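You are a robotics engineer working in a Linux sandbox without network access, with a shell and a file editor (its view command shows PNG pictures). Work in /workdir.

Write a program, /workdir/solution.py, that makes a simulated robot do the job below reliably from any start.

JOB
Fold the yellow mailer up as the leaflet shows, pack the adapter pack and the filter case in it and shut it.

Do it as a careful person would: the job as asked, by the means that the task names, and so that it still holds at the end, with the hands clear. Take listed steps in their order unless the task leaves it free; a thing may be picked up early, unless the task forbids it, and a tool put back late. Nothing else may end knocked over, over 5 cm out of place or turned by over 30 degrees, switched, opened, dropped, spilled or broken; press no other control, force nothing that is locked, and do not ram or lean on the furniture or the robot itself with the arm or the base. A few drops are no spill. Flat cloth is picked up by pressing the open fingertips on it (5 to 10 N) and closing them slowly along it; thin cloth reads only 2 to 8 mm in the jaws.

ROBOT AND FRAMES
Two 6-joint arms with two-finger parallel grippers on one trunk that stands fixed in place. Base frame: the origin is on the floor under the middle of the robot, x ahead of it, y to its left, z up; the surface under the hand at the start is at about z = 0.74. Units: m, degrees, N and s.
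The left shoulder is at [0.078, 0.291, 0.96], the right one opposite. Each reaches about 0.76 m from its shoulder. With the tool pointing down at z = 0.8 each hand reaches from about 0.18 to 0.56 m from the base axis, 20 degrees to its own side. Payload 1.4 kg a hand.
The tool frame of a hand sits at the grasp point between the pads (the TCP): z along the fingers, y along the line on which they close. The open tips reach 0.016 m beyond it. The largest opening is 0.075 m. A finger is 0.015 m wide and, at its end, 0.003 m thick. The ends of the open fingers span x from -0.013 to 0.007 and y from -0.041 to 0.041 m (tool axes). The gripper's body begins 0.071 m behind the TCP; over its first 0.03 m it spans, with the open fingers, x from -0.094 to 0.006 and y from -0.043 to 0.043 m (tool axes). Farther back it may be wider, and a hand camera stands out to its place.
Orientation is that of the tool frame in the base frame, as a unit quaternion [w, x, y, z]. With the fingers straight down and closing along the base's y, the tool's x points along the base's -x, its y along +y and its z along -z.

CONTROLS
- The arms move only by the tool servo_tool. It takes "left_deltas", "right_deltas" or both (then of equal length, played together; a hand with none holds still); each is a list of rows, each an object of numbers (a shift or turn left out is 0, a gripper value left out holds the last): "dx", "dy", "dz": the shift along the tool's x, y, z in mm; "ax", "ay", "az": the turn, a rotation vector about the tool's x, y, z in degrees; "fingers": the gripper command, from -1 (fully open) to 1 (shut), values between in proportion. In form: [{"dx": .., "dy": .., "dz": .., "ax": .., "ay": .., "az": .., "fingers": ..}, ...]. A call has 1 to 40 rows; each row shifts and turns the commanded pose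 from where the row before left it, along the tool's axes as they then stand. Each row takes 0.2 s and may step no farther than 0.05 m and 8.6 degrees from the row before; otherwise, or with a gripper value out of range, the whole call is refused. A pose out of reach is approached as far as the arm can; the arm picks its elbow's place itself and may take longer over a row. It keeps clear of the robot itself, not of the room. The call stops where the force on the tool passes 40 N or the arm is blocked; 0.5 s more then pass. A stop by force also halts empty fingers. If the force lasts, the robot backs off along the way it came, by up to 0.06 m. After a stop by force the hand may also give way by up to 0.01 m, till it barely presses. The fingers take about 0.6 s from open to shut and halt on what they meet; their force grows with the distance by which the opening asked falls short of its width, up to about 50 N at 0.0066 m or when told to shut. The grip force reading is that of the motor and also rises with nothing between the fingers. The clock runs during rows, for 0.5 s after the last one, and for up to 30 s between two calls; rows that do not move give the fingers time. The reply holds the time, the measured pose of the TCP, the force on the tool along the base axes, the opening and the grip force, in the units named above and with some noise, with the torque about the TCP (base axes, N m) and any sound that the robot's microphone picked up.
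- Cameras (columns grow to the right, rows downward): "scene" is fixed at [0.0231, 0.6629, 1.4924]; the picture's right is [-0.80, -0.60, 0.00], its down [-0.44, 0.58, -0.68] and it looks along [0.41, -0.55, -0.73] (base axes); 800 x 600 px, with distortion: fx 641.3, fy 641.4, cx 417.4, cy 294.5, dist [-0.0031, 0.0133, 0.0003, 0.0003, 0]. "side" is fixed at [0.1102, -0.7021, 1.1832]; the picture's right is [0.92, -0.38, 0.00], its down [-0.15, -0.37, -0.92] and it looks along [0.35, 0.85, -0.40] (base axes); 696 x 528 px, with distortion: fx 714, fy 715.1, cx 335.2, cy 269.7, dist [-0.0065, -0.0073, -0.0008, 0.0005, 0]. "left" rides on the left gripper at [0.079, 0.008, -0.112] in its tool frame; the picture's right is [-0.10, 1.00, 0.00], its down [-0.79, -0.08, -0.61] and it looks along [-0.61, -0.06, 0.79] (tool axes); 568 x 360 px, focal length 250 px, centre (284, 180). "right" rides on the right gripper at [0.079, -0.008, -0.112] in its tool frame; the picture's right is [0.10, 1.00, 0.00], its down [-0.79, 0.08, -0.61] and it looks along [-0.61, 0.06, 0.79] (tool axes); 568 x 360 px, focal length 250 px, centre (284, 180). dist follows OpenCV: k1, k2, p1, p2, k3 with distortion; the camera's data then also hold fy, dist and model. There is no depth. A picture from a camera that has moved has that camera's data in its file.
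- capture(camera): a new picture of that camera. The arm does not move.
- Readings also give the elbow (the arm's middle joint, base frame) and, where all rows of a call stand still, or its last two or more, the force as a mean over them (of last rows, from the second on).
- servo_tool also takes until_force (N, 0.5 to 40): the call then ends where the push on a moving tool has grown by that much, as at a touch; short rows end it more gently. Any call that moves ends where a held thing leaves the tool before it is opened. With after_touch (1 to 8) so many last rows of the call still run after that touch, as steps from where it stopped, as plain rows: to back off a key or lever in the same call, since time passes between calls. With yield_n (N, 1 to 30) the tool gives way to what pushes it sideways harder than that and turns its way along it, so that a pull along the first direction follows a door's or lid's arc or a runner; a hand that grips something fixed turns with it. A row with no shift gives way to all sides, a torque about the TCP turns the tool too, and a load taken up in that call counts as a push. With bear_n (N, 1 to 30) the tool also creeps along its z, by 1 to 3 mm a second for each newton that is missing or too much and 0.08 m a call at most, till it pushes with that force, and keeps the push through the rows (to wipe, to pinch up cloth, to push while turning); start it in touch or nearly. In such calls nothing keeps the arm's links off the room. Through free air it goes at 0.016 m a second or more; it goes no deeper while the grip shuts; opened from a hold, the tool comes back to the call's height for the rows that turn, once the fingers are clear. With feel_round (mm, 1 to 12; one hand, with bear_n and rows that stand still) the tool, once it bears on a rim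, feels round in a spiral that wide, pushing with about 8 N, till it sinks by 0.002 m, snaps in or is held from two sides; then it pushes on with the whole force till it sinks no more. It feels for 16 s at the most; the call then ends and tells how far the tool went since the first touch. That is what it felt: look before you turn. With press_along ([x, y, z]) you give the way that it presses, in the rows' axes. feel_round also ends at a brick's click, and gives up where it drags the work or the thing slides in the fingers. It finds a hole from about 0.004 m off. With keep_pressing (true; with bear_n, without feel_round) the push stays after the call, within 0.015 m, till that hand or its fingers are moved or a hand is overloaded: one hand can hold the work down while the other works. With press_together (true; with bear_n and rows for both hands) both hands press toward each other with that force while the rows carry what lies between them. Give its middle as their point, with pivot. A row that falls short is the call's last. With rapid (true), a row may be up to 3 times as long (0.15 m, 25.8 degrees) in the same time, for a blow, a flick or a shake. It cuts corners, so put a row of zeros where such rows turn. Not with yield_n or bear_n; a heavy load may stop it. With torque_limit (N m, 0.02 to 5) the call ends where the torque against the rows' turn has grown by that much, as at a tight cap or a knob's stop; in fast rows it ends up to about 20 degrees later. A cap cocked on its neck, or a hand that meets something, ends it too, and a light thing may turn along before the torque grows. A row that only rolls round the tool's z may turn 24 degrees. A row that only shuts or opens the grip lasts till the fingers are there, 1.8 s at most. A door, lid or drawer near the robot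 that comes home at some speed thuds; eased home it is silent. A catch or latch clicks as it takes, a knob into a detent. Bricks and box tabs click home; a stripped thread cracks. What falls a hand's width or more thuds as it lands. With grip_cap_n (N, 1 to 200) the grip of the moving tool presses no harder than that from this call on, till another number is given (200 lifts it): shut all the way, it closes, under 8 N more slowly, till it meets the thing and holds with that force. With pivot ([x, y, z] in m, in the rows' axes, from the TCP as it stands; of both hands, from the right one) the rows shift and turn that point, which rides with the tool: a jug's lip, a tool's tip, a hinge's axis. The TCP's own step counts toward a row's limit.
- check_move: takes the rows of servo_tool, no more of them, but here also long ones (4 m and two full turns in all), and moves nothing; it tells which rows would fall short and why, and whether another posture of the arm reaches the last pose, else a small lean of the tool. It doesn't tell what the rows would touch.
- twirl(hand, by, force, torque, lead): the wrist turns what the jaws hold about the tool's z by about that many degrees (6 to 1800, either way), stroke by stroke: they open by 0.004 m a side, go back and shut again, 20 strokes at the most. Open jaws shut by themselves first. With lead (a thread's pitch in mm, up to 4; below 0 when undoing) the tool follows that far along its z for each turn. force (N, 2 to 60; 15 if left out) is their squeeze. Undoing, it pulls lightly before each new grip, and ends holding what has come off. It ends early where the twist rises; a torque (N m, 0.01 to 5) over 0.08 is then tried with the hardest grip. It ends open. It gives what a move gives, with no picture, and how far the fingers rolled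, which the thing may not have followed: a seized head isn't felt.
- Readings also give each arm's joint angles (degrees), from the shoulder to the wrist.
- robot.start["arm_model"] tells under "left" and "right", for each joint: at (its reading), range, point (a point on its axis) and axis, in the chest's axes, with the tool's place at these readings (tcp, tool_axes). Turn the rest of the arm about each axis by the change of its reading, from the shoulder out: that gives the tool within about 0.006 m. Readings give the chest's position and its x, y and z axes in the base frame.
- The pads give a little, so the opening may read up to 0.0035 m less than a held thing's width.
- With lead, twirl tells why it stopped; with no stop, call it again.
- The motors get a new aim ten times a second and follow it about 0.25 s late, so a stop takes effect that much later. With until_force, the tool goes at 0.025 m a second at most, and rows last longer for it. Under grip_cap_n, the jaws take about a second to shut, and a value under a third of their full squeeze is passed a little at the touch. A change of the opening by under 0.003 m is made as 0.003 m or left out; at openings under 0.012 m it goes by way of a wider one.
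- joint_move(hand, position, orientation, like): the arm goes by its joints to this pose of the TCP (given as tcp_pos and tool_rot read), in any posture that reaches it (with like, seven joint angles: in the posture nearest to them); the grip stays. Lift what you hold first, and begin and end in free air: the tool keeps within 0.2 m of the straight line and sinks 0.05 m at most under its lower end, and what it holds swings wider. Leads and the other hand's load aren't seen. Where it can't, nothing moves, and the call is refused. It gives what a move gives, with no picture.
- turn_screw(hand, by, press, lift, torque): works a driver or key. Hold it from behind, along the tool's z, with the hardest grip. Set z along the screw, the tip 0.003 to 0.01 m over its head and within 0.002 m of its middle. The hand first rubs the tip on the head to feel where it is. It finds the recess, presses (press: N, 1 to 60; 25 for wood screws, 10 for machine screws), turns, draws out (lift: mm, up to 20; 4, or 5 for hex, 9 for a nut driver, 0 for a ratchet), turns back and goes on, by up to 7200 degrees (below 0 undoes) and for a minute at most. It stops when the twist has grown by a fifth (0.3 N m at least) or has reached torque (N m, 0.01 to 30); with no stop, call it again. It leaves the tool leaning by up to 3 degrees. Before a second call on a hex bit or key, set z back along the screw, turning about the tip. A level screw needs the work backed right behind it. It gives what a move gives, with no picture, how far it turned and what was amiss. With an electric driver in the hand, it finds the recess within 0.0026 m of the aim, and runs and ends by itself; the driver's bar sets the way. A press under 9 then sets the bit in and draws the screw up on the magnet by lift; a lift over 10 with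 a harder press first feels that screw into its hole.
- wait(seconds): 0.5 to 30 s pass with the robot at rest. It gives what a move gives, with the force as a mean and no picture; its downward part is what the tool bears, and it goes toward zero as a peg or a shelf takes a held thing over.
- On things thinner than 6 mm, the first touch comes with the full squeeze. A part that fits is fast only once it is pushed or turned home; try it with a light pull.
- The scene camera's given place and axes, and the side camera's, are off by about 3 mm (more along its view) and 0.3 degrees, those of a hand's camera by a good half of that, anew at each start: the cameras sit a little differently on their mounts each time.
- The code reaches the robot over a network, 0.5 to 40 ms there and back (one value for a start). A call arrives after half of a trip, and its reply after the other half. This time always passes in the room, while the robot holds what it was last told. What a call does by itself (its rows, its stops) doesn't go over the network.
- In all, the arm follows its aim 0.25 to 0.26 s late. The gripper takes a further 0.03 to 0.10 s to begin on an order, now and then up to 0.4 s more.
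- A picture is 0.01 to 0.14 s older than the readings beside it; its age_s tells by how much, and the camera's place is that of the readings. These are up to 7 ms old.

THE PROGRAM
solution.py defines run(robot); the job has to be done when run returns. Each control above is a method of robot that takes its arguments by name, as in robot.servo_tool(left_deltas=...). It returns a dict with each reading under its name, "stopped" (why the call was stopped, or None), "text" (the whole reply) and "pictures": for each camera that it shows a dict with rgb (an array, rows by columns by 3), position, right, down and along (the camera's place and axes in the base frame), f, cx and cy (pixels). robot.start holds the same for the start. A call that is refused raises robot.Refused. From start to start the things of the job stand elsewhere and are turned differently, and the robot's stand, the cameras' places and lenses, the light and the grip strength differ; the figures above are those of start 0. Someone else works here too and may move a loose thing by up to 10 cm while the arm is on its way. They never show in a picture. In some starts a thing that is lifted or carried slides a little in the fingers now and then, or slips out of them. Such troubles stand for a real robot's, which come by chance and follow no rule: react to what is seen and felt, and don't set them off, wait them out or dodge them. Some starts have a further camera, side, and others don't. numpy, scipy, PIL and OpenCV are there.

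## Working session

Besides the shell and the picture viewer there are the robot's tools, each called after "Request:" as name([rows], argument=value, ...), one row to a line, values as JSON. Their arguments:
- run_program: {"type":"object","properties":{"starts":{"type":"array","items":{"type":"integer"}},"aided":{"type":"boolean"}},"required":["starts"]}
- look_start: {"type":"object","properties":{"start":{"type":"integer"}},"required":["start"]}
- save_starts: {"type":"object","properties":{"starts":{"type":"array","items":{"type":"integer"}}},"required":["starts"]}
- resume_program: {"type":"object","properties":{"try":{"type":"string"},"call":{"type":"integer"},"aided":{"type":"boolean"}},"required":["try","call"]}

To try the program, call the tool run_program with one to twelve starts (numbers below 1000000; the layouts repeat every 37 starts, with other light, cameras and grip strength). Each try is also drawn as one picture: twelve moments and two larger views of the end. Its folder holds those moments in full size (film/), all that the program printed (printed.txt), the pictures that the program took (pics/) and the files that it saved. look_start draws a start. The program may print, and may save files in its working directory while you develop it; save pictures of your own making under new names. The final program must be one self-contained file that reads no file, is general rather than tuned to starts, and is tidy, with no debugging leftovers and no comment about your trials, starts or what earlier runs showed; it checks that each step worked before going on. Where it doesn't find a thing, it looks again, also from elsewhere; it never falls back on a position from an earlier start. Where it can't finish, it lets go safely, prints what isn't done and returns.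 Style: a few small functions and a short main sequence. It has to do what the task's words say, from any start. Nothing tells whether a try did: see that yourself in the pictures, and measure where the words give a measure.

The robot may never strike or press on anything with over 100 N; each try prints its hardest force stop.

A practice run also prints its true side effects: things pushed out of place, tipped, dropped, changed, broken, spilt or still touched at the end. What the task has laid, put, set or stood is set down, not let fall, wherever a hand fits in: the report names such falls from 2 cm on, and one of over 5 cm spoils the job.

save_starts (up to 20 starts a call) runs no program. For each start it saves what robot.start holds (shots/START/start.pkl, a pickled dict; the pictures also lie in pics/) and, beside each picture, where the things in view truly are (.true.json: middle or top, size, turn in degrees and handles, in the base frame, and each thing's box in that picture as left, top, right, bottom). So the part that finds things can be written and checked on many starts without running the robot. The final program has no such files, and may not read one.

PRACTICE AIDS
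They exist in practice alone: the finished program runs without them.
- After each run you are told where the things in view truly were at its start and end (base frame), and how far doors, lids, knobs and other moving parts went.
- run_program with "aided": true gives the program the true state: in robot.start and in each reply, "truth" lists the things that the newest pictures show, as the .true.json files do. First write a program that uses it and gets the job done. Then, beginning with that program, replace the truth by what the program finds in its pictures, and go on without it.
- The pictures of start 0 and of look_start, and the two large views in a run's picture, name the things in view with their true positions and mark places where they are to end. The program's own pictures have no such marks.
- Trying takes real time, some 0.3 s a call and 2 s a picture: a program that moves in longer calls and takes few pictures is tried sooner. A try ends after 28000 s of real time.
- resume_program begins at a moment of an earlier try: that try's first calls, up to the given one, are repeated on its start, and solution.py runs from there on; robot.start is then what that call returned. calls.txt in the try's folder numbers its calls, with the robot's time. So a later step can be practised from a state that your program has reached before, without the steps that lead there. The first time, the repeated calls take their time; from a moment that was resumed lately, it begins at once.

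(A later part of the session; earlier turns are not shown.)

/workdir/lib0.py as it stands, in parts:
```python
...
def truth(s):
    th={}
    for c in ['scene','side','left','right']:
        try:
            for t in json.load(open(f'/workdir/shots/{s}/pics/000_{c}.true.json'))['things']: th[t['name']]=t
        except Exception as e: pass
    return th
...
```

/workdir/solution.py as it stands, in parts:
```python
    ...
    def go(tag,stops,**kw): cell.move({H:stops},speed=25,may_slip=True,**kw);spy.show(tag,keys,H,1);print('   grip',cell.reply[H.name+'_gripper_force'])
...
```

```bash
cd /workdir && cat solution.py && cat lab.py && cat dry.py
```

```text
import sys;sys.path.insert(0,'/workdir')
from lab import *
def cal(spy,cell,L,R):
    cell.mailer.frame=spy.frame()
    if not spy.dry: calibrate(cell)
    cell.move({R:[cell.park(R)]})
def caught(spy,cell,L,R):
    stop=at(-46,25,CARD,-90,0,2.5,75,1,4)
    press(cell,L,stop,45)
    cell.move({L:[changed(stop,gap=65)]*4+[changed(stop,gap=65,push=16,roll=0)]*2},grip_cap_n=5)
    stop=changed(stop,push=18)
    cell.move({L:[changed(stop,gap=60,roll=-a) for a in range(0,27,2)]},grip_cap_n=10);spy.show('rolled','fw',L,1);print(cell.reply['left_gripper_force'])
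    cell.move({L:[changed(stop,roll=-26)]*2+[at(-47,25,30,-90,0,-26,75,1),at(-60,25,50,-90,0,20,75,1)]});spy.show('off','fw',L,1)
    check(spy,cell,'fw',dict(fw=8))
def front(spy,cell,L,R):
    rest=cell.mailer.fold['front wall']
    hold=at(25,50,CARD,0,10,-40,0,0,22)
    d=min(10,61*way(rest)[1]-2)
    def S(a,force=3):
        x,z=(-56.5,1.3)+61*way(180-a)-d*way(180-max(a,70))
        f=force*way(90-a)-5*max(way(a)[0],0)*way(180-a)
        return at(x,25,z,-90,0,20,60,-1,-f[1],f[0])
    s0=above(S(rest),0)
    cell.move({R:[above(hold,100)],L:[changed(s0,x=-130,z=50)]})
    press(cell,R,hold)
    cell.move({L:[changed(s0,x=-130,z=20),changed(s0,x=-125),s0]+[S(a) for a in (rest,rest+5,30,45,60,75,90,105,120,135)]+[S(144,10)]},speed=80);spy.show('over','fw lfe',L,-1)
    cell.reply=spy.wait(seconds=15);spy.show('held','fw lfe',L,-1)
    cell.move({L:[S(a) for a in (120,100,80)]+[changed(s0,x=-75,z=90)]})
    cell.move({R:[above(hold,0),above(hold,100)]})
    check(spy,cell,'fw fe',dict(fw=85))
def tilted(a,gap,h=0):
    return above(stop_of(pose((-56.5,0,1.3),turn(Y,-a))@pose((56.5,0,-1.3))@tool_pose(at(-56.5,52,28,-90,30,0)),gap,0),h)
def B(a,force=1.2,d=30):
    o=np.interp(a,[30,90],[15,0]),np.interp(a,[30,60,148],[14,14,5]),np.interp(a,[30,90],[-59,-50])
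    x,z=(56.5,1.3)+190*way(a)+(2+8*way(a-90)[0])*way(a-90);f=force*way(a+90)
    return at(*((x,72.7,z)+d*tool_pose(at(0,0,0,*o))[:3,2]),*o,75,1,-f[1],f[0])
hold=at(-20,78,CARD,-105,40,10,0,0,20);flap=at(0,185,CARD,-90,42,0,70,0,25)
def back1(spy,cell,L,R):
    g=tilted(5,40);u=B(8,0);print(u)
    cell.move({R:[changed(above(g,70),y=90),above(g,40),g],L:[at(130,200,120,10,20,-50,75,1),changed(u,y=92,z=30)]})
    cell.move({R:[tilted(5,0)]*4+[tilted(45,0,50)]},grip_cap_n=25);spy.show('tilt','fw bw',R);print(spy.truth.get('tuck flap'))
    cell.move({L:[changed(u,y=90),u]},speed=80);spy.show('under','fw bw llw',L,1)
    cell.move({R:[tilted(10,0,15),tilted(5,0),tilted(5,40),tilted(5,40),tilted(5,40,50)]});spy.show('let go','fw bw llw',L,1)
    cell.move({R:[changed(hold,z=85,y=120,x=-45,push=0)]})
    press(cell,R,hold,60);spy.show('hold','fw bw llw tf',R)
    for aa in ((10,20,35),(50,65),(80,95,104)):
        cell.move({L:[B(a) for a in aa]},speed=160);spy.show(aa[-1],'fw bw lid llw tf',L,1)
    cell.reply=spy.wait(seconds=4)
    cell.move({L:[B(a) for a in (90,75,60,45,35)]});spy.show('back','fw bw lid llw tf',L,1)
def W(a,r,force,pitch=5):
    x,z=(56.5,1.3)+r*way(a)+5*way(a-90);f=force*way(a+90)
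    return at(x,55,z,0,pitch,-50,75,1,-f[1],f[0])
def back2(spy,cell,L,R):
    cell.move({R:[above(hold,0),above(hold,10),above(flap,15)]})
    press(cell,R,flap,10);spy.show('hold','fw bw llw',R)
    cell.move({L:[B(a) for a in (45,60,75,90,105,120,130)]+[W(126,100,2),W(126,55,3)]},speed=160);spy.show('slid','fw bw lid llw row lbe tf',L,1)
    cell.move({L:[W(135,55,5),W(145,55,11),W(154,55,13)]},speed=80)
    cell.reply=spy.wait(seconds=15);spy.show('held','fw bw lid lbe',L,1)
    cell.move({L:[W(145,55,8),W(130,55,3),W(110,55,1),W(90,55,0,0)]},speed=160);expect(cell,bw=90,be=-25)
    cell.move({L:[at(95,70,56,0,0,-50,75,1),at(95,160,56,0,0,-50,30,1),at(70,175,60,0,10,-50,0,1),at(0,175,90,0,20,-50,0,1)]})
    cell.move({R:[above(flap,0),above(flap,100)]})
    check(spy,cell,'fw fe bw be lid lw tf',dict(bw=80))
def E(sg,e,force=2.2,back=0):
    u=np.array([-sg*way(e)[1],way(e)[0]]);v=np.array([-sg*way(e)[0],-way(e)[1]])
    o=(np.interp(e,[0,90,142],[5,15,35]),np.interp(e,[90,142],[5,0]),-58) if sg>0 else (np.interp(e,[0,45,110],[-22,-15,15]),np.interp(e,[110,142],[18,10]),-58)
    t=(5 if sg>0 else np.interp(e,[0,90],[12,4]))+back
    return at(*((sg*57,85)+43*u-t*v),13,*o,0,0,0,*(force*v))
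def ears_of(spy,cell,H,O):
    n=H.name[0]
    press(cell,O,flap,60)
    for sg,k in ((1,n+'be'),(-1,n+'fe')):
        e0=cell.mailer.fold[LONG[k]];s0=E(sg,e0,0,18)
        cell.move({H:[changed(s0,x=0 if sg>0 else -50,y=170,z=70),changed(s0,y=160,z=40)]})
        cell.move({H:[changed(s0,y=150),s0]},speed=80)
        for ee in ((e0,10,35,60,90,115,140),):
            cell.move({H:[E(sg,e) for e in ee]},speed=80);spy.show(f'{k} {ee[-1]}',f'fw bw {k} {n}lw',H)
        cell.reply=spy.wait(seconds=10);expect(cell,**{k:75})
        cell.move({H:[E(sg,115,.5),E(sg,90,0),E(sg,70,0),changed(E(sg,70,0),x=sg*20,y=140,z=50)]},speed=120);spy.show('off',f'fw bw {k} {n}lw',H)
    if n=='l':
        w=lambda x,y,fx=0: at(x,y,48,0,0,-55,0,0,0,fx)
        cell.move({H:[w(20,165),w(90,165),w(90,65)]})
        cell.move({H:[w(70,65),w(59,65,-1),w(59,65,-1),w(59,65,-1)]},speed=60);spy.show('upright','fw bw lid',H)
        cell.move({H:[w(90,65),w(90,165),at(0,175,90,0,20,-50)]})
    cell.move({O:[above(flap,0),above(flap,100)]})
    check(spy,cell,'fw fe bw be lid lw tf')
def ears1(spy,cell,L,R): ears_of(spy,cell,R,L)
def ears2(spy,cell,L,R): ears_of(spy,cell,L,R)
def grip(a,gap,h=0,y=35):
    return above(stop_of(pose((-56.5,0,1.3),turn(Y,-a))@pose((56.5,0,-1.3))@tool_pose(at(-56.5,y,30,-90,30,0)),gap,0),h)
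def A(b,force=1):
    y,z=(88.2,1.3)+100*way(b)+3*way(b-90);f=force*way(b+90)
    return at(5,y,z,0,25,-50,0,-1,-f[1],0,f[0])
def J(inner,outer,pitch=25,push=0,fy=0):
    d=np.subtract(outer,inner)
    return at(5,*inner,0,pitch,np.degrees(np.arctan2(d[1]/way(pitch)[0],d[0])),np.hypot(d[0],d[1]/way(pitch)[0]),-1,push,0,fy)
def side_of(spy,cell,H,O):
    n=H.name[0];keys=f'fw bw {n}ow {n}wt {n}iw {n}fe {n}be'
    g=grip(7,40);u=changed(A(10,0),z=30)
    cell.move({O:[changed(above(g,70),y=90),above(g,40),g],H:[at(-20,200,110,0,25,-50,0,-1),changed(u,y=238,z=40)]})
    t0=cell.tip(O)
    cell.move({O:[grip(7,0)]*4+[grip(32,0,60)]},grip_cap_n=50);spy.show('lift',keys,O)
    cell.move({H:[changed(u,y=230),u]},speed=120)
    cell.move({O:[grip(10,0,15),grip(0,0),grip(0,0)],H:[A(10,0)]},speed=100)
    cell.move({O:[changed(grip(0,0),push=10,fy=-2)]*2},speed=50);spy.show('down',keys,O)
    d=(cell.tip(O)-t0-grip(0,0)+grip(7,0))*O.mirror;print(d[:4]);cell.mailer.frame=cell.mailer.frame@pose((d[0],d[1],0));print(place_of(cell.mailer.frame))
    cell.move({H:[A(b) for b in (20,35,50,65,80,92)]},speed=120);spy.show('A',keys,H,-1)
    for js in ([J((86,103),(130,48)),J((74,98),(108,44),fy=-2),J((64,84),(90,42),fy=-3)],[J((69,70),(90,42),25,3,-3),J((69,61),(90,40),25,5,-3)],[J((63,48),(90,38),30,3,-2),J((62,38),(90,38),35,2,-1)]):
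        cell.move({H:js},speed=60,may_slip=True);spy.show(f'J{js[-1][1:3]}',keys,H,-1)
def click_of(spy,cell,H,O):
    n=H.name[0];keys=f'fw bw {n}ow {n}wt {n}iw {n}fe {n}be'
    P=lambda z,gap,push,roll=0: at(5,90,z,0,35,roll,gap,1,push)
    def go(tag,stops,**kw): cell.move({H:stops},speed=25,may_slip=True,**kw);spy.show(tag,keys,H,1);print('   grip',cell.reply[H.name+'_gripper_force'])
    go('a',[P(32,20,3)])
    go('b',[P(26,15,3)])
    go('c',[P(16,5,4)],grip_cap_n=3)
    go('d',[P(12,5,10)]*2,grip_cap_n=8)
    go('e',[P(12,5,25)]*2,grip_cap_n=15)
    go('f',[P(16,22,0),P(16,22,0)])
def click1(spy,cell,L,R): click_of(spy,cell,L,R)
def side1(spy,cell,L,R): side_of(spy,cell,L,R)
def side2(spy,cell,L,R): side_of(spy,cell,R,L)
def run(robot): stages(robot,[cal,caught,front,back1,back2,ears1,ears2,side1,click1])
"""development harness: resume, truth, dry runs, clearances, drawing"""
import os,sys,pickle,copy,time
import numpy as np,cv2
import core
from core import *
import kin,geo,caps as _c,lib0
from scipy.spatial import cKDTree
np.set_printoptions(precision=1,suppress=True,linewidth=200)
_C,_SH=pickle.load(open('/workdir/caps.pkl','rb'))
SHORT={n:''.join(w[0] for w in n.split()) for n in NAMES[1:]};SHORT['lid']='lid'
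LONG={v:k for k,v in SHORT.items()}
VIEW=at(-70,130,150,-40,35,-15)
def G(gap): return 1-gap/37.5
def caps(name,T,gap): return _c.place(np.array([kin.chain(name,kin.ik(name,T))]),np.array([G(gap)]),_C)
def armgap(TL,TR,gl,gr):
    a,b=caps('left',TL,gl);c,d=caps('right',TR,gr)
    return (_c.segdist(a[:,:,None],b[:,:,None],c[:,None],d[:,None])-_C[:,7][:,None]-_C[:,7]).min()
def shelf(name,T,gap):
    a,b=caps(name,T,gap);t=np.linspace(0,1,9)[:,None];p=a[:,2:,None]+t*(b-a)[:,2:,None]
    dx=p[...,0]-_SH[0];dz=np.maximum(p[...,2]-_SH[2],_SH[1]-p[...,2])
    return ((np.hypot(np.maximum(dx,0),np.maximum(dz,0))+np.minimum(np.maximum(dx,dz),0)).min(-1)-_C[2:,7]).min()
def margin(s,T):
    try: q=joints(s,T)
    except Failed: return -99
    return min((q-LIMITS[:,0]).min(),(LIMITS[:,1]-q).min())
_cl={}
def cloud(gap):
    k=round(gap)
    if k not in _cl: _cl[k]=geo.cloud(G(k))
    return _cl[k]
def gripgap(TL,TR,gl,gr):
    return cKDTree(apply(TL,cloud(gl))).query(apply(TR,cloud(gr))[::2],distance_upper_bound=99)[0].min()
from scipy.ndimage import distance_transform_edt
_DT=[(distance_transform_edt(np.pad(LABELS!=i,80,constant_values=True))/2).astype(np.float32) for i in range(len(NAMES))]
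def cardgap(T,gap,fold,skip=(),tipfree=14):
    """clearance of the gripper (pose in mailer frame) to each panel, leaving out the last mm of the fingers"""
    P=cloud(gap);P=apply(T,P[P[:,2]<16-tipfree]);out={}
    for i,A in enumerate(panel_poses(fold)):
        if SHORT.get(NAMES[i],'floor') in skip: continue
        Q=apply(inv(A),P);u,v=(np.round((Q[:,:2]+CORNER)*2).astype(int)+80).T
        d=_DT[i][v.clip(0,1059),u.clip(0,979)]
        ins=d<.6;dd=np.hypot(d,np.maximum(np.abs(Q[:,2])-1.3,0)).min()
        if ins.any() and dd<4:
            z=Q[ins,2];z=z[np.abs(z)<40]
            if len(z) and z.min()<0<z.max() and np.sort(np.abs(z))[0]<4: dd=-min(z.max(),-z.min())
        out[SHORT.get(NAMES[i],'floor')]=dd
    out['table']=P[:,2].min()
    return out
def F(**kw):
    f=dict.fromkeys(NAMES[1:],0.)
    for k,v in kw.items():
        for kk in ([k] if k in LONG else ['l'+k,'r'+k]): f[LONG[kk]]=v
    return f
def draw(scenes,path='/workdir/v/a.png',S=1.0):
    """scenes: list of (fold,[(T,gap)..],title); three views each"""
    rows=[]
    for fold,hands,title in scenes:
        ims=[]
        for R in (np.array([[0,-1,0],[-1,0,0],[0,0,-1.]]),np.array([[0,-1,0],[0,0,-1],[1,0,0.]]),np.array([[1,0,0],[0,0,-1],[0,1,0.]])):
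            top=R[2,2]!=0;im=np.full((int(440*S) if top else int(440*S),int(560*S),3),235,np.uint8);c=np.array([280,240 if top else 400])*S
            items=[]
            for A,(_,_,_,o) in zip(panel_poses(fold),PANELS.values()):
                Q=apply(A,np.c_[o,np.zeros(len(o))])@R.T;items.append((Q[:,2].mean(),Q))
            for _,Q in sorted(items,key=lambda t:-t[0]):
                q=[np.round(Q[:,:2]*S+c).astype(np.int32)];cv2.fillPoly(im,q,(90,210,240));cv2.polylines(im,q,True,(0,70,110))
            for (T,gap),col in zip(hands,((200,0,0),(0,0,200))):
                for p in (apply(T,cloud(gap))@R.T)[:,:2]*S+c: cv2.circle(im,(int(p[0]),int(p[1])),0,col)
            if not top: cv2.line(im,(0,int(c[1])),(9999,int(c[1])),(0,0,0))
            ims.append(im)
        cv2.putText(ims[0],title,(4,14),0,.45,(0,0,0));rows.append(np.hstack(ims))
    cv2.imwrite(path,np.vstack(rows))
def TP(stop,s=1): return tool_pose(np.array(stop)*[1,s,1,s,1,s,1,s,1,1,s])

class Spy:
    """wraps the robot: counts calls, keeps the truth and the state for resuming"""
    def __init__(s,robot):
        s.robot=robot;s.start=robot.start;s.Refused=robot.Refused;s.truth={};s.n=0;s.cell=None;s.pics=[];s.note(robot.start);s.last=robot.start;s.dry=isinstance(robot,Dry)
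    def note(s,r):
        for t in r.get('truth',[]): s.truth[t['name'].replace('yellow mailer ','')]=t
    def key(s):
        r=s.last;return np.r_[np.r_[r['left_tcp_pos'],r['right_tcp_pos'],r['left_gripper_width']/3,r['right_gripper_width']/3]*1000,r['left_joint angles'],r['right_joint angles']]
    def mark(s,name):
        """a moment to resume from"""
        print(f'MARK {name} call {s.n} t={s.last["clock"]}')
        if s.dry: return
        c=s.cell;d={k:v for k,v in c.__dict__.items() if k not in('robot','reply')}
        with open('/workdir/marks.pkl','ab') as f: pickle.dump((s.key(),name,s.n,s.truth,d),f)
    def restore(s):
        if s.start['clock']==0: return None
        f=open('/workdir/marks.pkl','rb');best=3;got=None
        try:
            while True:
                e=pickle.load(f);d=np.abs(e[0]-s.key()).sum()
                if d<best+.5: best=min(best,d);got=e
        except EOFError: pass
        assert got,'no mark here'
        s.n=got[2];s.truth={**got[3],**s.truth};s.cell.__dict__.update(got[4]);[setattr(h,'aim',h.told) for h in (s.cell.left,s.cell.right)];print('resumed at',got[1],s.n);return got[1]
    def __getattr__(s,k):
        def call(**kw):
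            r=getattr(s.robot,k)(**kw);s.n+=1;s.note(r)
            if 'left_tcp_pos' in r: s.last=r
            if r.get('stopped'): print('  !STOP',s.n,r['stopped'][:110])
            for ln in r.get('text','').split('\n'):
                if 'click' in ln or 'thud' in ln or 'crack' in ln: print('  ~',s.n,ln[:150])
            for kk,v in r.items():
                if 'out of reach' in kk or 'sound' in kk or 'heard' in kk: print('  !',s.n,kk,v)
            if k=='capture' and not s.dry:
                pickle.dump(dict(pic=r['pictures'][kw['camera']],reply={a:b for a,b in s.last.items() if a not in('pictures','arm_model')},truth=dict(s.truth),cam=kw['camera'],
                    errors={h.name:h.errors for h in(s.cell.left,s.cell.right)},frame=s.cell.mailer.frame,fold=dict(s.cell.mailer.fold)),open(f'pic{s.n:03d}.pkl','wb'))
            return r
        return call
    def frame(s):
        m=s.truth['yellow mailer'];return on_table(m['centre'][0]*1000,m['centre'][1]*1000,m['yaw']+90)
    def fold(s): return {n:s.truth[n]['now'] if n in s.truth else 0. for n in NAMES[1:]}
    def show(s,tag,keys='',hand=None,finger=0):
        c=s.cell;m=s.truth['yellow mailer'];t=''
        if hand:
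            told=stop_of(inv(c.mailer.frame)@hand.true(hand.told),hand.gap,finger*hand.s)*hand.mirror;p=c.tip(hand,finger)
            t=f"{hand.name[0]} {p[:3]} off {p[:3]-told[:3]} w{p[6]:.0f} F{s.last[hand.name+'_wrist_force']}"
        print(s.n,tag,t,' '.join(f"{k}={s.truth[LONG[k]]['now']:.0f}" for k in keys.split() if LONG[k] in s.truth),'M',[round(v*1000) for v in m['centre']],m['yaw']+90,m.get('tilt'))
class Dry:
    Refused=ValueError
    def __init__(s,n):
        s.start=lib0.start(n);s.start['truth']=list(lib0.truth(n).values());s.H={h:Hand(h,s.start) for h in('left','right')};s.n=0;s.t=0
        s.T={h:s.H[h].told for h in s.H};s.g={h:75 for h in s.H};s.worst=np.full(5,99.)
    def reply(s):
        s.n+=1;r={k:v for k,v in s.start.items() if k not in('pictures','truth')};r['stopped']=None;r['clock']=round(s.t,1)
        for h in s.H:
            r[h+'_tcp_pos']=list(s.T[h][:3,3]/1000);r[h+'_tool_rot']=list(kin.Rot.from_matrix(s.T[h][:3,:3]).as_quat(scalar_first=True));r[h+'_gripper_width']=s.g[h]/1000
        return r
    def servo_tool(s,**kw):
        rows={h:kw[h+'_deltas'] for h in s.H if h+'_deltas' in kw};w=[];cg={}
        for i in range(len(next(iter(rows.values())))):
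            for h in rows:
                d=rows[h][i];v=np.array([d[k] for k in('dx','dy','dz','ax','ay','az')]);assert np.linalg.norm(v[:3])<50 and np.linalg.norm(v[3:])<8.6,v
                s.T[h]=s.T[h]@shift(v);s.g[h]=(1-d['fingers'])*37.5
            L,R=s.T['left'],s.T['right'];gl,gr=s.g['left'],s.g['right'];s.t+=.2
            w.append((gripgap(L,R,gl,gr),armgap(L,R,gl,gr),min(shelf(h,s.T[h],s.g[h]) for h in rows),margin(1,L),margin(-1,R)))
            if s.cell is not None and os.environ.get('CARD'):
                for h in rows:
                    for n,v in cardgap(inv(s.cell.mailer.frame)@s.T[h],s.g[h],s.cell.mailer.fold).items():
                        if v<cg.get(h[0]+':'+n,(4,))[0]: cg[h[0]+':'+n]=(v,i)
        if cg: fr=sys._getframe(3);print('  card',s.n+1,fr.f_code.co_name,fr.f_lineno,' '.join(f'{n}={v:.0f}@{i}' for n,(v,i) in cg.items()),'/',i,file=sys.stderr) if fr.f_code.co_name in os.environ['CARD'] else 0
        k=np.argmin(w,0);w=np.min(w,0);s.t+=.5;s.worst=np.minimum(s.worst,w)
        if (w<[10,10,10,4,4]).any():
            fr=sys._getframe(3);print('!!',s.n+1,fr.f_code.co_name,fr.f_lineno,'grip,arm,shelf,limL,limR',w,'rows',k,*[joints(s.H[h].s,s.T[h]).round() for h in rows],file=sys.stderr)
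        return s.reply()
    def wait(s,seconds): s.t+=seconds;return s.reply()
    def capture(s,camera):
        r=s.reply();r['pictures']=s.start['pictures'];return r
def begin(robot):
    spy=Spy(robot);cell=Cell(spy);spy.cell=cell
    if spy.dry: robot.cell=cell
    return spy,cell,spy.restore()
def expect(cell,**guess):
    for k,v in guess.items():
        for kk in ([k] if k in LONG else ['l'+k,'r'+k]): cell.mailer.fold[LONG[kk]]=v
def check(spy,cell,loose,guess={},**kw):
    """survey, and compare with the truth"""
    expect(cell,**guess)
    L={LONG[kk]:10 for k in loose.split() for kk in ([k] if k in LONG else ['l'+k,'r'+k])}
    keep=cell.mailer
    if spy.dry: cell.move({cell.left:settle(kw.get('view',VIEW)),cell.right:settle(kw.get('view',VIEW))});spy.capture(camera='left');spy.capture(camera='right');return
    share=survey(cell,L,**kw)
    print(spy.n,'survey %.2f'%share,place_of(cell.mailer.frame),place_of(spy.frame()),' '.join(f"{SHORT[n]}={cell.mailer.fold[n]:.0f}/{spy.truth[n]['now'] if n in spy.truth else np.nan:.0f}" for n in L))
def stages(robot,steps,stop=None):
    """run the named steps, from the mark on if resumed"""
    spy,cell,res=begin(robot);names=[f.__name__ for f in steps]
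    for f in steps[names.index(res)+1 if res else 0:]:
        try: f(spy,cell,cell.left,cell.right)
        except Failed as e: print('FAILED',f.__name__,str(e)[:80]);return
        spy.mark(f.__name__)
        if f.__name__==stop: break
import sys,io,contextlib,lab,solution
d=lab.Dry(int(sys.argv[1]) if len(sys.argv)>1 else 0)
if len(sys.argv)>4:
    for t in d.start['truth']:
        if t['name']=='yellow mailer': t['centre']=[float(sys.argv[2])/1000,float(sys.argv[3])/1000,.741];t['yaw']=float(sys.argv[4])-90
with contextlib.redirect_stdout(io.StringIO()): solution.run(d)
print('dry ok',d.n,'calls',round(d.t),'s',d.worst)
```

```bash
cd /workdir && ls runs | tail -8 && cat runs/053_start0/printed.txt | tail -40 && cat runs/054_start0/printed.txt | tail -30 && ls runs/054_start0 runs/054_start0/film v | head -120
```

```text
047_start0
048_start0
049_start0
050_start0
051_start0
052_start0
053_start0
054_start0
resumed at back1 53
56 hold r [ -6.4 187.9  -1.4] off [ 19.9 -23.5  24.1] w71 F[-0.4, -3.9, 25.6] fw=84 bw=41 llw=0 M [394, 178, 742] 10.0 0
57 slid l [17.7 52.7 50.3] off [-1.9 -3.3  3.9] w74 F[-2.9, -0.4, 4.5] fw=84 bw=133 lid=1 llw=0 row=-0 lbe=0 tf=-0 M [394, 178, 741] 10.0 0
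59 held l [ 0.4 52.7 29.1] off [ 13.1 -11.6  11.6] w74 F[2.9, 0.5, 8.4] fw=76 bw=156 lid=-3 lbe=-58 M [393, 178, 741] 10.0 0
65 survey 0.58 [394.5 173.5   9.9] [393. 178.  10.] fw=76/76 lfe=-4/-6 rfe=-4/-6 bw=94/94 lbe=-32/-30 rbe=-32/-30 lid=-2/-0 llw=3/0 rlw=2/0 tf=-5/-1
MARK back2 call 65 t=139.1
70 rbe 140 r [27.9 54.5 13.7] off [-2.   0.5 -3.5] w0 F[-3.2, -2.9, 2.8] fw=76 bw=86 rbe=143 rlw=0 M [394, 178, 742] 11.0 0
72 off r [ 20.1 139.6  48.5] off [ 0.1 -0.4 -1.5] w0 F[4.9, 2.4, -4.3] fw=76 bw=86 rbe=85 rlw=0 M [395, 178, 742] 11.0 0
75 rfe 140 r [-27.6  53.6  13. ] off [3.8 0.5 0. ] w0 F[4.0, 1.2, -2.0] fw=81 bw=86 rfe=146 rlw=0 M [395, 178, 742] 11.0 0
77 off r [-19.  140.   47.7] off [ 1.   0.  -2.3] w0 F[4.2, 2.0, -4.4] fw=81 bw=86 rfe=87 rlw=0 M [395, 178, 742] 11.0 0
81 survey 0.60 [396.4 172.5  10.5] [395. 177.  11.] fw=81/81 lfe=-4/-6 rfe=80/87 bw=86/86 lbe=-32/-30 rbe=84/85 lid=-1/-0 llw=0/0 rlw=-1/0 tf=-1/-1
MARK ears1 call 81 t=187.1
86 lbe 140 l [27.5 54.5 14.9] off [-1.5 -0.7 -0. ] w0 F[0.0, 1.6, 0.8] fw=81 bw=85 lbe=145 llw=0 M [395, 178, 742] 11.0 0
88 off l [ 19.3 139.9  49.2] off [-0.7 -0.1 -0.8] w0 F[-0.5, -1.3, -2.1] fw=81 bw=85 lbe=86 llw=0 M [395, 178, 742] 11.0 0
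91 lfe 140 l [-28.2  54.5  13.7] off [3.6 1.9 0.1] w0 F[0.4, 1.7, 0.9] fw=82 bw=85 lfe=142 llw=0 M [395, 178, 742] 11.0 0
93 off l [-20.4 140.2  49.8] off [-0.4  0.2 -0.2] w0 F[0.4, -0.3, -2.2] fw=82 bw=85 lfe=85 llw=0 M [395, 178, 742] 11.0 0
95 upright l [59.7 64.2 47. ] off [ 3.  -0.7 -0.9] w0 F[4.5, 1.0, -1.2] fw=82 bw=92 lid=-0 M [395, 178, 742] 11.0 0
100 survey 0.47 [396.6 173.2  10.4] [395. 179.  11.] fw=81/82 lfe=79/85 rfe=84/87 bw=93/92 lbe=85/86 rbe=84/85 lid=-2/-0 llw=1/0 rlw=-0/0 tf=-1/-1
MARK ears2 call 100 t=241.5
102 lift r [-74.8  36.8  81.9] off [-3.1  1.8 -3.7] w2 F[3.0, 4.7, -2.0] fw=59 bw=90 low=0 lwt=-0 liw=0 lfe=85 lbe=86 M [390, 175, 795] 11.0 1
105 down r [-61.2  42.4  27.5] off [3.3 0.1 8. ] w2 F[2.6, -2.3, 14.5] fw=91 bw=90 low=9 lwt=8 liw=7 lfe=85 lbe=86 M [394, 169, 742] 10.0 0
[-4.  -8.5 -3.7 -1.2]
[394.2 164.1  10.4]
106 A l [  4.4  87.8 100.8] off [-0.   1.1 -1.3] w0 F[4.3, 4.0, -0.9] fw=91 bw=89 low=88 lwt=7 liw=6 lfe=89 lbe=89 M [394, 169, 742] 10.0 0
107 J[64. 84.] l [ 6.2 63.8 87.2] off [2.5 1.6 1.4] w54 F[1.6, 5.1, 3.5] fw=91 bw=89 low=90 lwt=40 liw=12 lfe=90 lbe=90 M [394, 169, 741] 10.0 0
108 J[69. 61.] l [ 5.4 66.  63.6] off [ 3.9 -3.9  7.1] w37 F[4.2, 1.8, 0.2] fw=91 bw=86 low=90 lwt=89 liw=10 lfe=90 lbe=90 M [394, 169, 741] 10.0 0
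109 J[63. 48.] l [ 9.  63.7 48.8] off [8.2 1.1 2.9] w30 F[0.9, 5.5, 7.6] fw=91 bw=86 low=90 lwt=99 liw=34 lfe=90 lbe=90 M [394, 169, 741] 10.0 0
  !STOP 110 stopped in row 5 (left hand): the held thing left the tool; the commanded pose is now the measured one
111 J[66. 16.] l [13.5 66.  21.3] off [9.4 1.8 5.7] w24 F[1.5, 1.4, 3.9] fw=91 bw=86 low=90 lwt=93 liw=69 lfe=90 lbe=90 M [394, 170, 741] 10.0 0
112 pinch l [13.7 85.2 21.3] off [8.7 0.5 5.3] w9 F[-1.5, 3.0, 5.5] fw=91 bw=86 low=90 lwt=69 liw=111 lfe=90 lbe=90 M [394, 170, 741] 10.0 0
113 off l [ 3.2 83.5 88. ] off [-1.8 -1.2 -2. ] w35 F[0.0, -0.6, -2.7] fw=91 bw=86 low=51 lwt=54 liw=60 lfe=87 lbe=86 M [394, 170, 742] 10.0 0
117 survey 0.36 [395.1 164.7   9.5] [394. 171.  10.] fw=84/85 bw=86/86 lid=-2/-1 llw=-2/-2 rlw=0/0 low=99/51 lwt=89/53 liw=90/60
MARK side1 call 117 t=271.5
resumed at ears2 100
102 lift r [-75.   36.9  81.3] off [-3.3  1.9 -4.3] w2 F[3.7, 5.4, -3.6] fw=59 bw=90 low=1 lwt=-0 liw=0 lfe=85 lbe=86 M [390, 175, 795] 11.0 1
105 down r [-61.5  43.1  27.3] off [3.  0.8 7.7] w2 F[2.6, -3.2, 14.4] fw=91 bw=90 low=9 lwt=8 liw=8 lfe=85 lbe=86 M [393, 169, 742] 10.0 0
[-4.7 -8.4 -3.6 -1.6]
[393.5 164.   10.4]
106 A l [  4.7  88.  100.3] off [ 0.3  1.3 -1.8] w0 F[3.3, 2.4, -1.2] fw=91 bw=90 low=88 lwt=6 liw=5 lfe=89 lbe=89 M [393, 169, 742] 10.0 0
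107 J[64. 84.] l [ 5.7 62.5 88.5] off [2.  0.3 2.6] w57 F[3.8, 3.5, -0.2] fw=91 bw=89 low=90 lwt=39 liw=12 lfe=90 lbe=90 M [393, 169, 741] 10.0 0
108 J[69. 61.] l [ 5.2 65.5 64. ] off [ 3.7 -4.5  7.4] w37 F[2.7, 2.2, 0.0] fw=91 bw=86 low=90 lwt=87 liw=10 lfe=90 lbe=90 M [393, 169, 741] 10.0 0
109 J[62. 38.] l [ 8.3 61.5 39. ] off [6.  0.5 2.6] w27 F[-0.9, 1.2, 3.3] fw=90 bw=86 low=90 lwt=98 liw=47 lfe=90 lbe=90 M [396, 168, 741] 8.0 0
MARK side1 call 109 t=259.4
110 a l [ 8.6 89.9 34.2] off [ 8.8 -1.7  5.3] w20 F[-4.7, -0.2, 13.8] fw=90 bw=86 low=90 lwt=98 liw=61 lfe=90 lbe=90 M [396, 168, 741] 8.0 0
   grip 7.6
111 b l [10.3 90.  30.5] off [10.6 -1.5  7.5] w21 F[-9.0, 0.8, 21.1] fw=90 bw=86 low=90 lwt=98 liw=61 lfe=90 lbe=90 M [396, 168, 741] 8.0 0
   grip 12.2
112 c l [14.2 90.7 21.2] off [16.3 -1.5  9.1] w24 F[-2.7, -2.4, 13.3] fw=90 bw=86 low=90 lwt=98 liw=61 lfe=90 lbe=90 M [396, 168, 741] 8.0 0
   grip 6.2
113 d l [14.5 90.6 16.5] off [27.4 -4.9 14. ] w25 F[-5.3, -2.7, 20.2] fw=90 bw=86 low=90 lwt=98 liw=61 lfe=90 lbe=90 M [396, 168, 741] 8.0 0
   grip 10.0
114 e l [ 9.4 92.1 13.4] off [ 50.  -12.1  22.8] w25 F[-0.6, 0.5, 19.1] fw=90 bw=86 low=89 lwt=98 liw=62 lfe=90 lbe=89 M [396, 168, 741] 8.0 0
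   grip 12.3
115 f l [13.2 89.1 18.9] off [ 8.2 -0.9  2.9] w25 F[-1.0, 1.4, 3.6] fw=91 bw=86 low=89 lwt=97 liw=64 lfe=90 lbe=89 M [395, 169, 741] 9.0 0
   grip 12.6
MARK click1 call 115 t=269.3
runs/054_start0:
calls.txt
film
film.png
pics
printed.txt
solution.py

runs/054_start0/film:
00_103s.png
01_110s.png
02_131s.png
03_139s.png
04_148s.png
05_162s.png
06_181s.png
07_192s.png
08_210s.png
09_230s.png
10_257s.png
11_269s.png

v:
a.png
b.png
c.png
r2.png
r26.png
r7.png
top0.png
top1.png
```

View /workdir/start0/pics/000_scene.png

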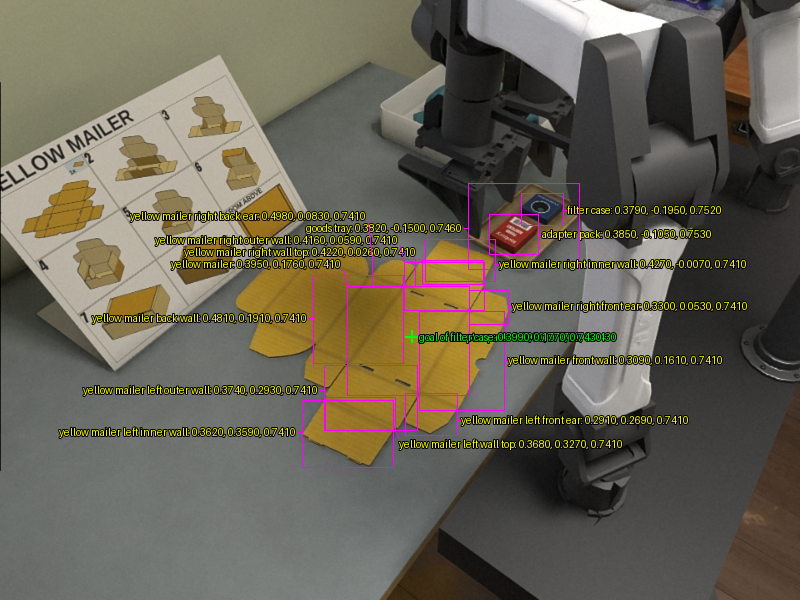

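```bash
cd /workdir && ls runs/030_start0/pics runs/053_start0/pics runs/054_start0/pics | head -80; cat lib0.py; python -c "
import lib0
t=lib0.truth(0)
for k,v in t.items(): print(k,v)
" | cut -c1-420
```

```text
runs/030_start0/pics:
000_left.json
000_left.png
000_right.json
000_right.png
000_scene.json
000_scene.png
000_side.json
000_side.png
003_left.json
003_left.png
006_left.json
006_left.png
008_left.json
008_left.png
010_left.json
010_left.png
013_left.json
013_left.png
016_right.json
016_right.png
019_right.json
019_right.png
021_right.json
021_right.png
023_right.json
023_right.png
026_right.json
026_right.png
050_left.json
050_left.png

runs/053_start0/pics:
088_left.json
088_left.png
089_right.json
089_right.png
108_left.json
108_left.png
109_right.json
109_right.png
130_left.json
130_left.png
131_right.json
131_right.png
149_left.json
149_left.png
151_right.json
151_right.png

runs/054_start0/pics:
132_right.json
132_right.png
import json,pickle,numpy as np,cv2
def truth(s):
    th={}
    for c in ['scene','side','left','right']:
        try:
            for t in json.load(open(f'/workdir/shots/{s}/pics/000_{c}.true.json'))['things']: th[t['name']]=t
        except Exception as e: pass
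    return th
def start(s): return pickle.load(open(f'/workdir/shots/{s}/start.pkl','rb'))
def project(cam,P):
    P=np.asarray(P,float)-cam['position']
    x,y,z=P@cam['right'],P@cam['down'],P@cam['along']
    x=x/z;y=y/z
    if 'dist' in cam:
        k1,k2,p1,p2,k3=cam['dist'];r=x*x+y*y
        g=1+k1*r+k2*r*r+k3*r**3
        x,y=x*g+2*p1*x*y+p2*(r+2*x*x),y*g+p1*(r+2*y*y)+2*p2*x*y
    return np.stack([cam['cx']+cam['f']*x,cam['cy']+cam.get('fy',cam['f'])*y],-1)
def mpose(th):
    # least squares pose from all parts
    m=th['yellow mailer'];return np.array(m['centre']),np.radians(m['yaw']+90)
yellow mailer {'name': 'yellow mailer', 'centre': [0.395, 0.176, 0.741], 'size': [0.176, 0.113, 0.003], 'yaw': -80.0, 'tilt': 0, 'foot_top_z': [0.74, 0.743], 'box': [390, 120, 550, 193]}
adapter pack {'name': 'adapter pack', 'centre': [0.385, -0.105, 0.753], 'size': [0.052, 0.072, 0.018], 'yaw': -3.0, 'tilt': 0, 'foot_top_z': [0.744, 0.762], 'box': [243, 85, 306, 141]}
yellow mailer inside {'name': 'yellow mailer inside', 'top': [0.399, 0.177, 0.743], 'size': [0.132, 0.086], 'yaw': -80.0}
filter case {'name': 'filter case', 'centre': [0.379, -0.195, 0.752], 'size': [0.056, 0.056, 0.017], 'yaw': -3.0, 'tilt': 0, 'foot_top_z': [0.744, 0.761], 'box': [182, 65, 232, 122]}
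goods tray {'name': 'goods tray', 'centre': [0.382, -0.15, 0.746], 'size': [0.12, 0.2, 0.013], 'yaw': -3.0, 'tilt': 0, 'foot_top_z': [0.74, 0.753], 'box': [162, 30, 328, 159]}
yellow mailer right inner wall {'name': 'yellow mailer right inner wall', 'centre': [0.427, -0.007, 0.741], 'handles': [[0.431, -0.029, 0.741]], 'moves': 'turns', 'axis': [-0.98, -0.18, 0.0], 'pivot': [0.422, 0.023, 0.741], 'now': 0.0, 'shut_open': [90.0, 0.0], 'box': [310, 119, 363, 181]}
yellow mailer right front ear {'name': 'yellow mailer right front ear', 'centre': [0.33, 0.053, 0.741], 'handles': [[0.337, 0.034, 0.741]], 'moves': 'turns', 'axis': [-0.98, -0.18, 0.0], 'pivot': [0.323, 0.077, 0.741], 'now': -0.0, 'shut_open': [90.0, 0.0], 'box': [378, 75, 434, 119]}
yellow mailer right wall top {'name': 'yellow mailer right wall top', 'centre': [0.422, 0.026, 0.741], 'moves': 'turns', 'axis': [-0.98, -0.18, 0.0], 'pivot': [0.421, 0.029, 0.741], 'now': 0.0, 'shut_open': [90.0, 0.0], 'box': [354, 119, 367, 160]}
yellow mailer right outer wall {'name': 'yellow mailer right outer wall', 'centre': [0.416, 0.059, 0.741], 'moves': 'turns', 'axis': [-0.98, -0.18, 0.0], 'pivot': [0.41, 0.089, 0.741], 'now': -0.0, 'shut_open': [90.0, 0.0], 'box': [358, 117, 414, 186]}
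yellow mailer front wall {'name': 'yellow mailer front wall', 'centre': [0.309, 0.161, 0.741], 'moves': 'turns', 'axis': [-0.18, 0.98, 0.0], 'pivot': [0.339, 0.166, 0.741], 'now': 0.0, 'shut_open': [90.0, 0.0], 'box': [416, 73, 568, 128]}
yellow mailer left front ear {'name': 'yellow mailer left front ear', 'centre': [0.291, 0.269, 0.741], 'handles': [[0.292, 0.289, 0.741]], 'moves': 'turns', 'axis': [0.98, 0.18, 0.0], 'pivot': [0.293, 0.244, 0.741], 'now': -0.0, 'shut_open': [90.0, 0.0], 'box': [549, 101, 568, 127]}
yellow mailer left outer wall {'name': 'yellow mailer left outer wall', 'centre': [0.374, 0.293, 0.741], 'moves': 'turns', 'axis': [0.98, 0.18, 0.0], 'pivot': [0.379, 0.263, 0.741], 'now': -0.0, 'shut_open': [90.0, 0.0], 'box': [501, 127, 568, 196]}
yellow mailer right back ear {'name': 'yellow mailer right back ear', 'centre': [0.498, 0.083, 0.741], 'handles': [[0.498, 0.063, 0.741]], 'moves': 'turns', 'axis': [-0.98, -0.18, 0.0], 'pivot': [0.496, 0.108, 0.741], 'now': 0.0, 'shut_open': [90.0, 0.0], 'box': [379, 186, 391, 194]}
yellow mailer back wall {'name': 'yellow mailer back wall', 'centre': [0.481, 0.191, 0.741], 'moves': 'turns', 'axis': [0.18, -0.98, 0.0], 'pivot': [0.45, 0.186, 0.741], 'now': -0.0, 'shut_open': [90.0, 0.0], 'box': [388, 186, 499, 219]}
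yellow mailer left wall top {'name': 'yellow mailer left wall top', 'centre': [0.368, 0.327, 0.741], 'moves': 'turns', 'axis': [0.98, 0.18, 0.0], 'pivot': [0.369, 0.323, 0.741], 'now': 0.0, 'shut_open': [90.0, 0.0], 'box': [543, 165, 568, 195]}
yellow mailer left inner wall {'name': 'yellow mailer left inner wall', 'centre': [0.362, 0.359, 0.741], 'handles': [[0.358, 0.381, 0.741]], 'moves': 'turns', 'axis': [0.98, 0.18, 0.0], 'pivot': [0.367, 0.33, 0.741], 'now': 0.0, 'shut_open': [90.0, 0.0], 'box': [546, 171, 568, 195]}
```

View /workdir/runs/054_start0/film.png

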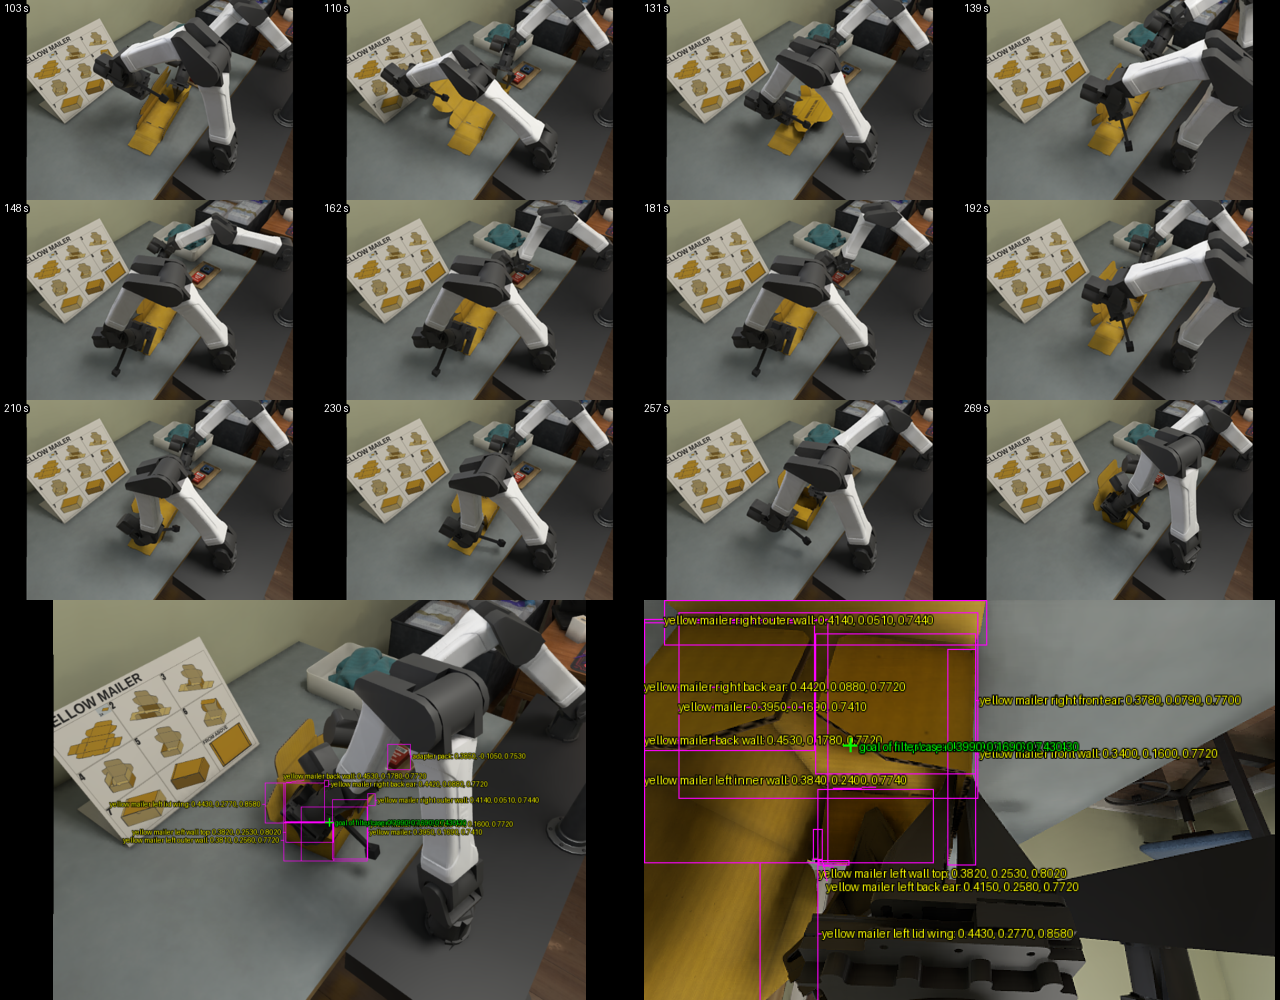

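```bash
cd /workdir && python - <<'E'
import re
s=open('solution.py').read()
a=s.index("    go('a',[P(32,20,3)])");b=s.index("def click1")
s=s[:a]+'''    go('a',[P(24,30,0)])
    go('b',[P(24,0,0)]*3,grip_cap_n=25)
    go('c',[P(24,0,0)]*3,grip_cap_n=6)
    go('d',[P(20,0,8)]*2,grip_cap_n=6)
    go('e',[P(16,0,14)]*2,grip_cap_n=6)
    go('f',[P(14,0,22)]*2,grip_cap_n=12)
    go('g',[P(16,14,0)]*3)
    go('h',[P(16,22,0)]*3)
'''+s[b:]
open('solution.py','w').write(s)
E
python dry.py 0 2>&1 | tail -3
```

```text
!! 1 cal 6 grip,arm,shelf,limL,limR [  inf 139.8 172.    2.7  15.1] rows [0 0 0 0 0] [19. 16. 92. 72. 90. 19.]
dry ok 95 calls 229 s [14.2 22.2 22.2  2.7 15.1]
```

Request:
resume_program(try="runs/054_start0", call=109, aided=true)

```text
start 0: the program ran to its end; ended at 274 s after 8 calls; force stops 0; side effects: mailer front is still touched; mailer left side is still touched; mailer left inner is still touched; picture: runs/055_start0/film.png
truly, at the start (base frame, m): yellow mailer middle [0.395, 0.176, 0.741], turned -80.0 degrees; adapter pack middle [0.385, -0.105, 0.753], turned -3.0 degrees; yellow mailer inside top [0.399, 0.177, 0.743], turned -80.0 degrees; filter case middle [0.379, -0.195, 0.752], turned -3.0 degrees; goods tray middle [0.382, -0.15, 0.746], turned -3.0 degrees; yellow mailer right inner wall middle [0.427, -0.007, 0.741], turned to 0.0 degrees (shut 90.0, open 0.0); yellow mailer right front ear middle [0.33, 0.053, 0.741], turned to -0.0 degrees (shut 90.0, open 0.0); yellow mailer right wall top middle [0.422, 0.026, 0.741], turned to 0.0 degrees (shut 90.0, open 0.0); yellow mailer right outer wall middle [0.416, 0.059, 0.741], turned to -0.0 degrees (shut 90.0, open 0.0); yellow mailer front wall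 middle [0.309, 0.161, 0.741], turned to 0.0 degrees (shut 90.0, open 0.0); yellow mailer left front ear middle [0.291, 0.269, 0.741], turned to -0.0 degrees (shut 90.0, open 0.0); yellow mailer left outer wall middle [0.374, 0.293, 0.741], turned to -0.0 degrees (shut 90.0, open 0.0); yellow mailer right back ear middle [0.498, 0.083, 0.741], turned to 0.0 degrees (shut 90.0, open 0.0); yellow mailer back wall middle [0.481, 0.191, 0.741], turned to -0.0 degrees (shut 90.0, open 0.0); yellow mailer left wall top middle [0.368, 0.327, 0.741], turned to 0.0 degrees (shut 90.0, open 0.0); yellow mailer left inner wall middle [0.362, 0.359, 0.741], turned to 0.0 degrees (shut 90.0, open 0.0)
truly, at the end (base frame, m): yellow mailer middle [0.396, 0.169, 0.741], turned -81.0 degrees; adapter pack middle [0.385, -0.105, 0.753], turned -3.0 degrees; yellow mailer inside top [0.399, 0.169, 0.743], turned -81.0 degrees; filter case middle [0.379, -0.195, 0.752], turned -3.0 degrees; yellow mailer left inner wall middle [0.384, 0.242, 0.774], turned to 79.8 degrees (shut 90.0, open 0.0); yellow mailer left outer wall middle [0.382, 0.256, 0.772], turned to 89.4 degrees (shut 90.0, open 0.0); yellow mailer left front ear middle [0.352, 0.248, 0.77], turned to 89.5 degrees (shut 90.0, open 0.0); yellow mailer left wall top middle [0.383, 0.253, 0.803], turned to 85.3 degrees (shut 90.0, open 0.0); yellow mailer left back ear middle [0.416, 0.258, 0.772], turned to 89.5 degrees (shut 90.0, open 0.0); yellow mailer front wall middle [0.34, 0.16, 0.772], turned to 90.5 degrees (shut 90.0, open 0.0); yellow mailer right front ear middle [0.378, 0.079, 0.77], turned to 87.0 degrees (shut 90.0, open 0.0); yellow mailer back wall middle [0.454, 0.177, 0.772], turned to 86.0 degrees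 (shut 90.0, open 0.0); yellow mailer right back ear middle [0.442, 0.088, 0.772], turned to 85.0 degrees (shut 90.0, open 0.0); yellow mailer right outer wall middle [0.414, 0.051, 0.744], turned to 4.3 degrees (shut 90.0, open 0.0); yellow mailer left lid wing middle [0.444, 0.277, 0.858], turned to 3.6 degrees (shut 90.0, open 0.0); yellow mailer right wall top middle [0.419, 0.018, 0.746], turned to 1.9 degrees (shut 90.0, open 0.0)
truly, parts that move: yellow mailer right inner wall turns from 90 (shut) to 0 (open) degrees: 0 at the start, 0 to 0.3 on the way, 0.3 at the end; yellow mailer right front ear turns from 90 (shut) to 0 (open) degrees: -0 at the start, -0 to 87 on the way, 87 at the end; yellow mailer right wall top turns from 90 (shut) to 0 (open) degrees: 0 at the start, -0.4 to 1.9 on the way, 1.9 at the end; yellow mailer right outer wall turns from 90 (shut) to 0 (open) degrees: -0 at the start, -0 to 4.3 on the way, 4.3 at the end; yellow mailer front wall turns from 90 (shut) to 0 (open) degrees: 0 at the start, 0 to 91 on the way, 90.5 at the end; yellow mailer left front ear turns from 90 (shut) to 0 (open) degrees: -0 at the start, -0 to 90 on the way, 89.5 at the end; yellow mailer left outer wall turns from 90 (shut) to 0 (open) degrees: -0 at the start, -0 to 90.4 on the way, 89.4 at the end; yellow mailer right back ear turns from 90 (shut) to 0 (open) degrees: 0 at the start, 0 to 85.1 on the way, 85 at the end
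resumed at side1 109
110 a l [ 9.5 88.8 25.8] off [ 4.5 -1.2  1.8] w30 F[-1.5, 0.7, 4.4] fw=90 bw=86 low=89 lwt=98 liw=55 lfe=90 lbe=89 M [396, 168, 741] 8.0 0
   grip 0.9
111 b l [10.1 90.8 25.3] off [5.1 0.8 1.3] w18 F[-0.7, -1.1, 4.4] fw=90 bw=86 low=89 lwt=85 liw=81 lfe=90 lbe=89 M [396, 168, 741] 8.0 0
   grip 22.2
112 c l [10.1 91.  25.4] off [5.1 1.  1.4] w19 F[1.2, -2.4, 5.6] fw=90 bw=86 low=89 lwt=85 liw=81 lfe=90 lbe=89 M [396, 168, 741] 8.0 0
   grip 7.3
113 d l [ 9.7 91.1 22.1] off [19.2 -3.4 10. ] w19 F[-5.7, -1.1, 15.1] fw=90 bw=86 low=89 lwt=85 liw=82 lfe=90 lbe=89 M [396, 168, 741] 8.0 0
   grip 9.7
114 e l [ 8.3 92.  16. ] off [28.8 -6.1 13.2] w21 F[0.2, -1.3, 11.3] fw=90 bw=86 low=89 lwt=84 liw=82 lfe=90 lbe=89 M [396, 168, 741] 8.0 0
   grip 5.4
115 f l [ 5.3 93.  11.7] off [40.7 -9.8 17.3] w21 F[-0.7, -0.8, 17.5] fw=90 bw=86 low=89 lwt=84 liw=82 lfe=90 lbe=89 M [396, 168, 741] 8.0 0
   grip 10.1
116 g l [10.4 89.4 16.5] off [ 5.4 -0.6  0.5] w20 F[-0.2, 0.5, 0.1] fw=90 bw=86 low=89 lwt=82 liw=85 lfe=90 lbe=89 M [396, 169, 741] 9.0 0
   grip 8.5
117 h l [ 9.1 89.2 16.4] off [ 4.1 -0.8  0.4] w23 F[-0.4, 1.5, 4.1] fw=90 bw=86 low=89 lwt=85 liw=80 lfe=90 lbe=90 M [396, 169, 741] 9.0 0
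   grip 5.6
MARK click1 call 117 t=273.8
```

```bash
cd /workdir && python - <<'E'
import re
s=open('solution.py').read()
a=s.index("    go('a',[P(24,30,0)])");b=s.index("def click1")
s=s[:a]+'''    go('a',[P(17,30,0)])
    go('b',[P(19,0,0)]*3,grip_cap_n=50)
    go('b2',[P(21,0,0)]*3,grip_cap_n=50)
    go('c',[P(21,0,0)]*3,grip_cap_n=6)
    go('d',[P(19,0,8)]*2,grip_cap_n=6)
    go('e',[P(16,0,14)]*2,grip_cap_n=6)
    go('f',[P(14,0,22)]*2,grip_cap_n=12)
    go('g',[P(16,14,0)]*3)
    go('h',[P(16,22,0)]*3)
'''+s[b:]
open('solution.py','w').write(s)
E
```

```text
(no output)
```

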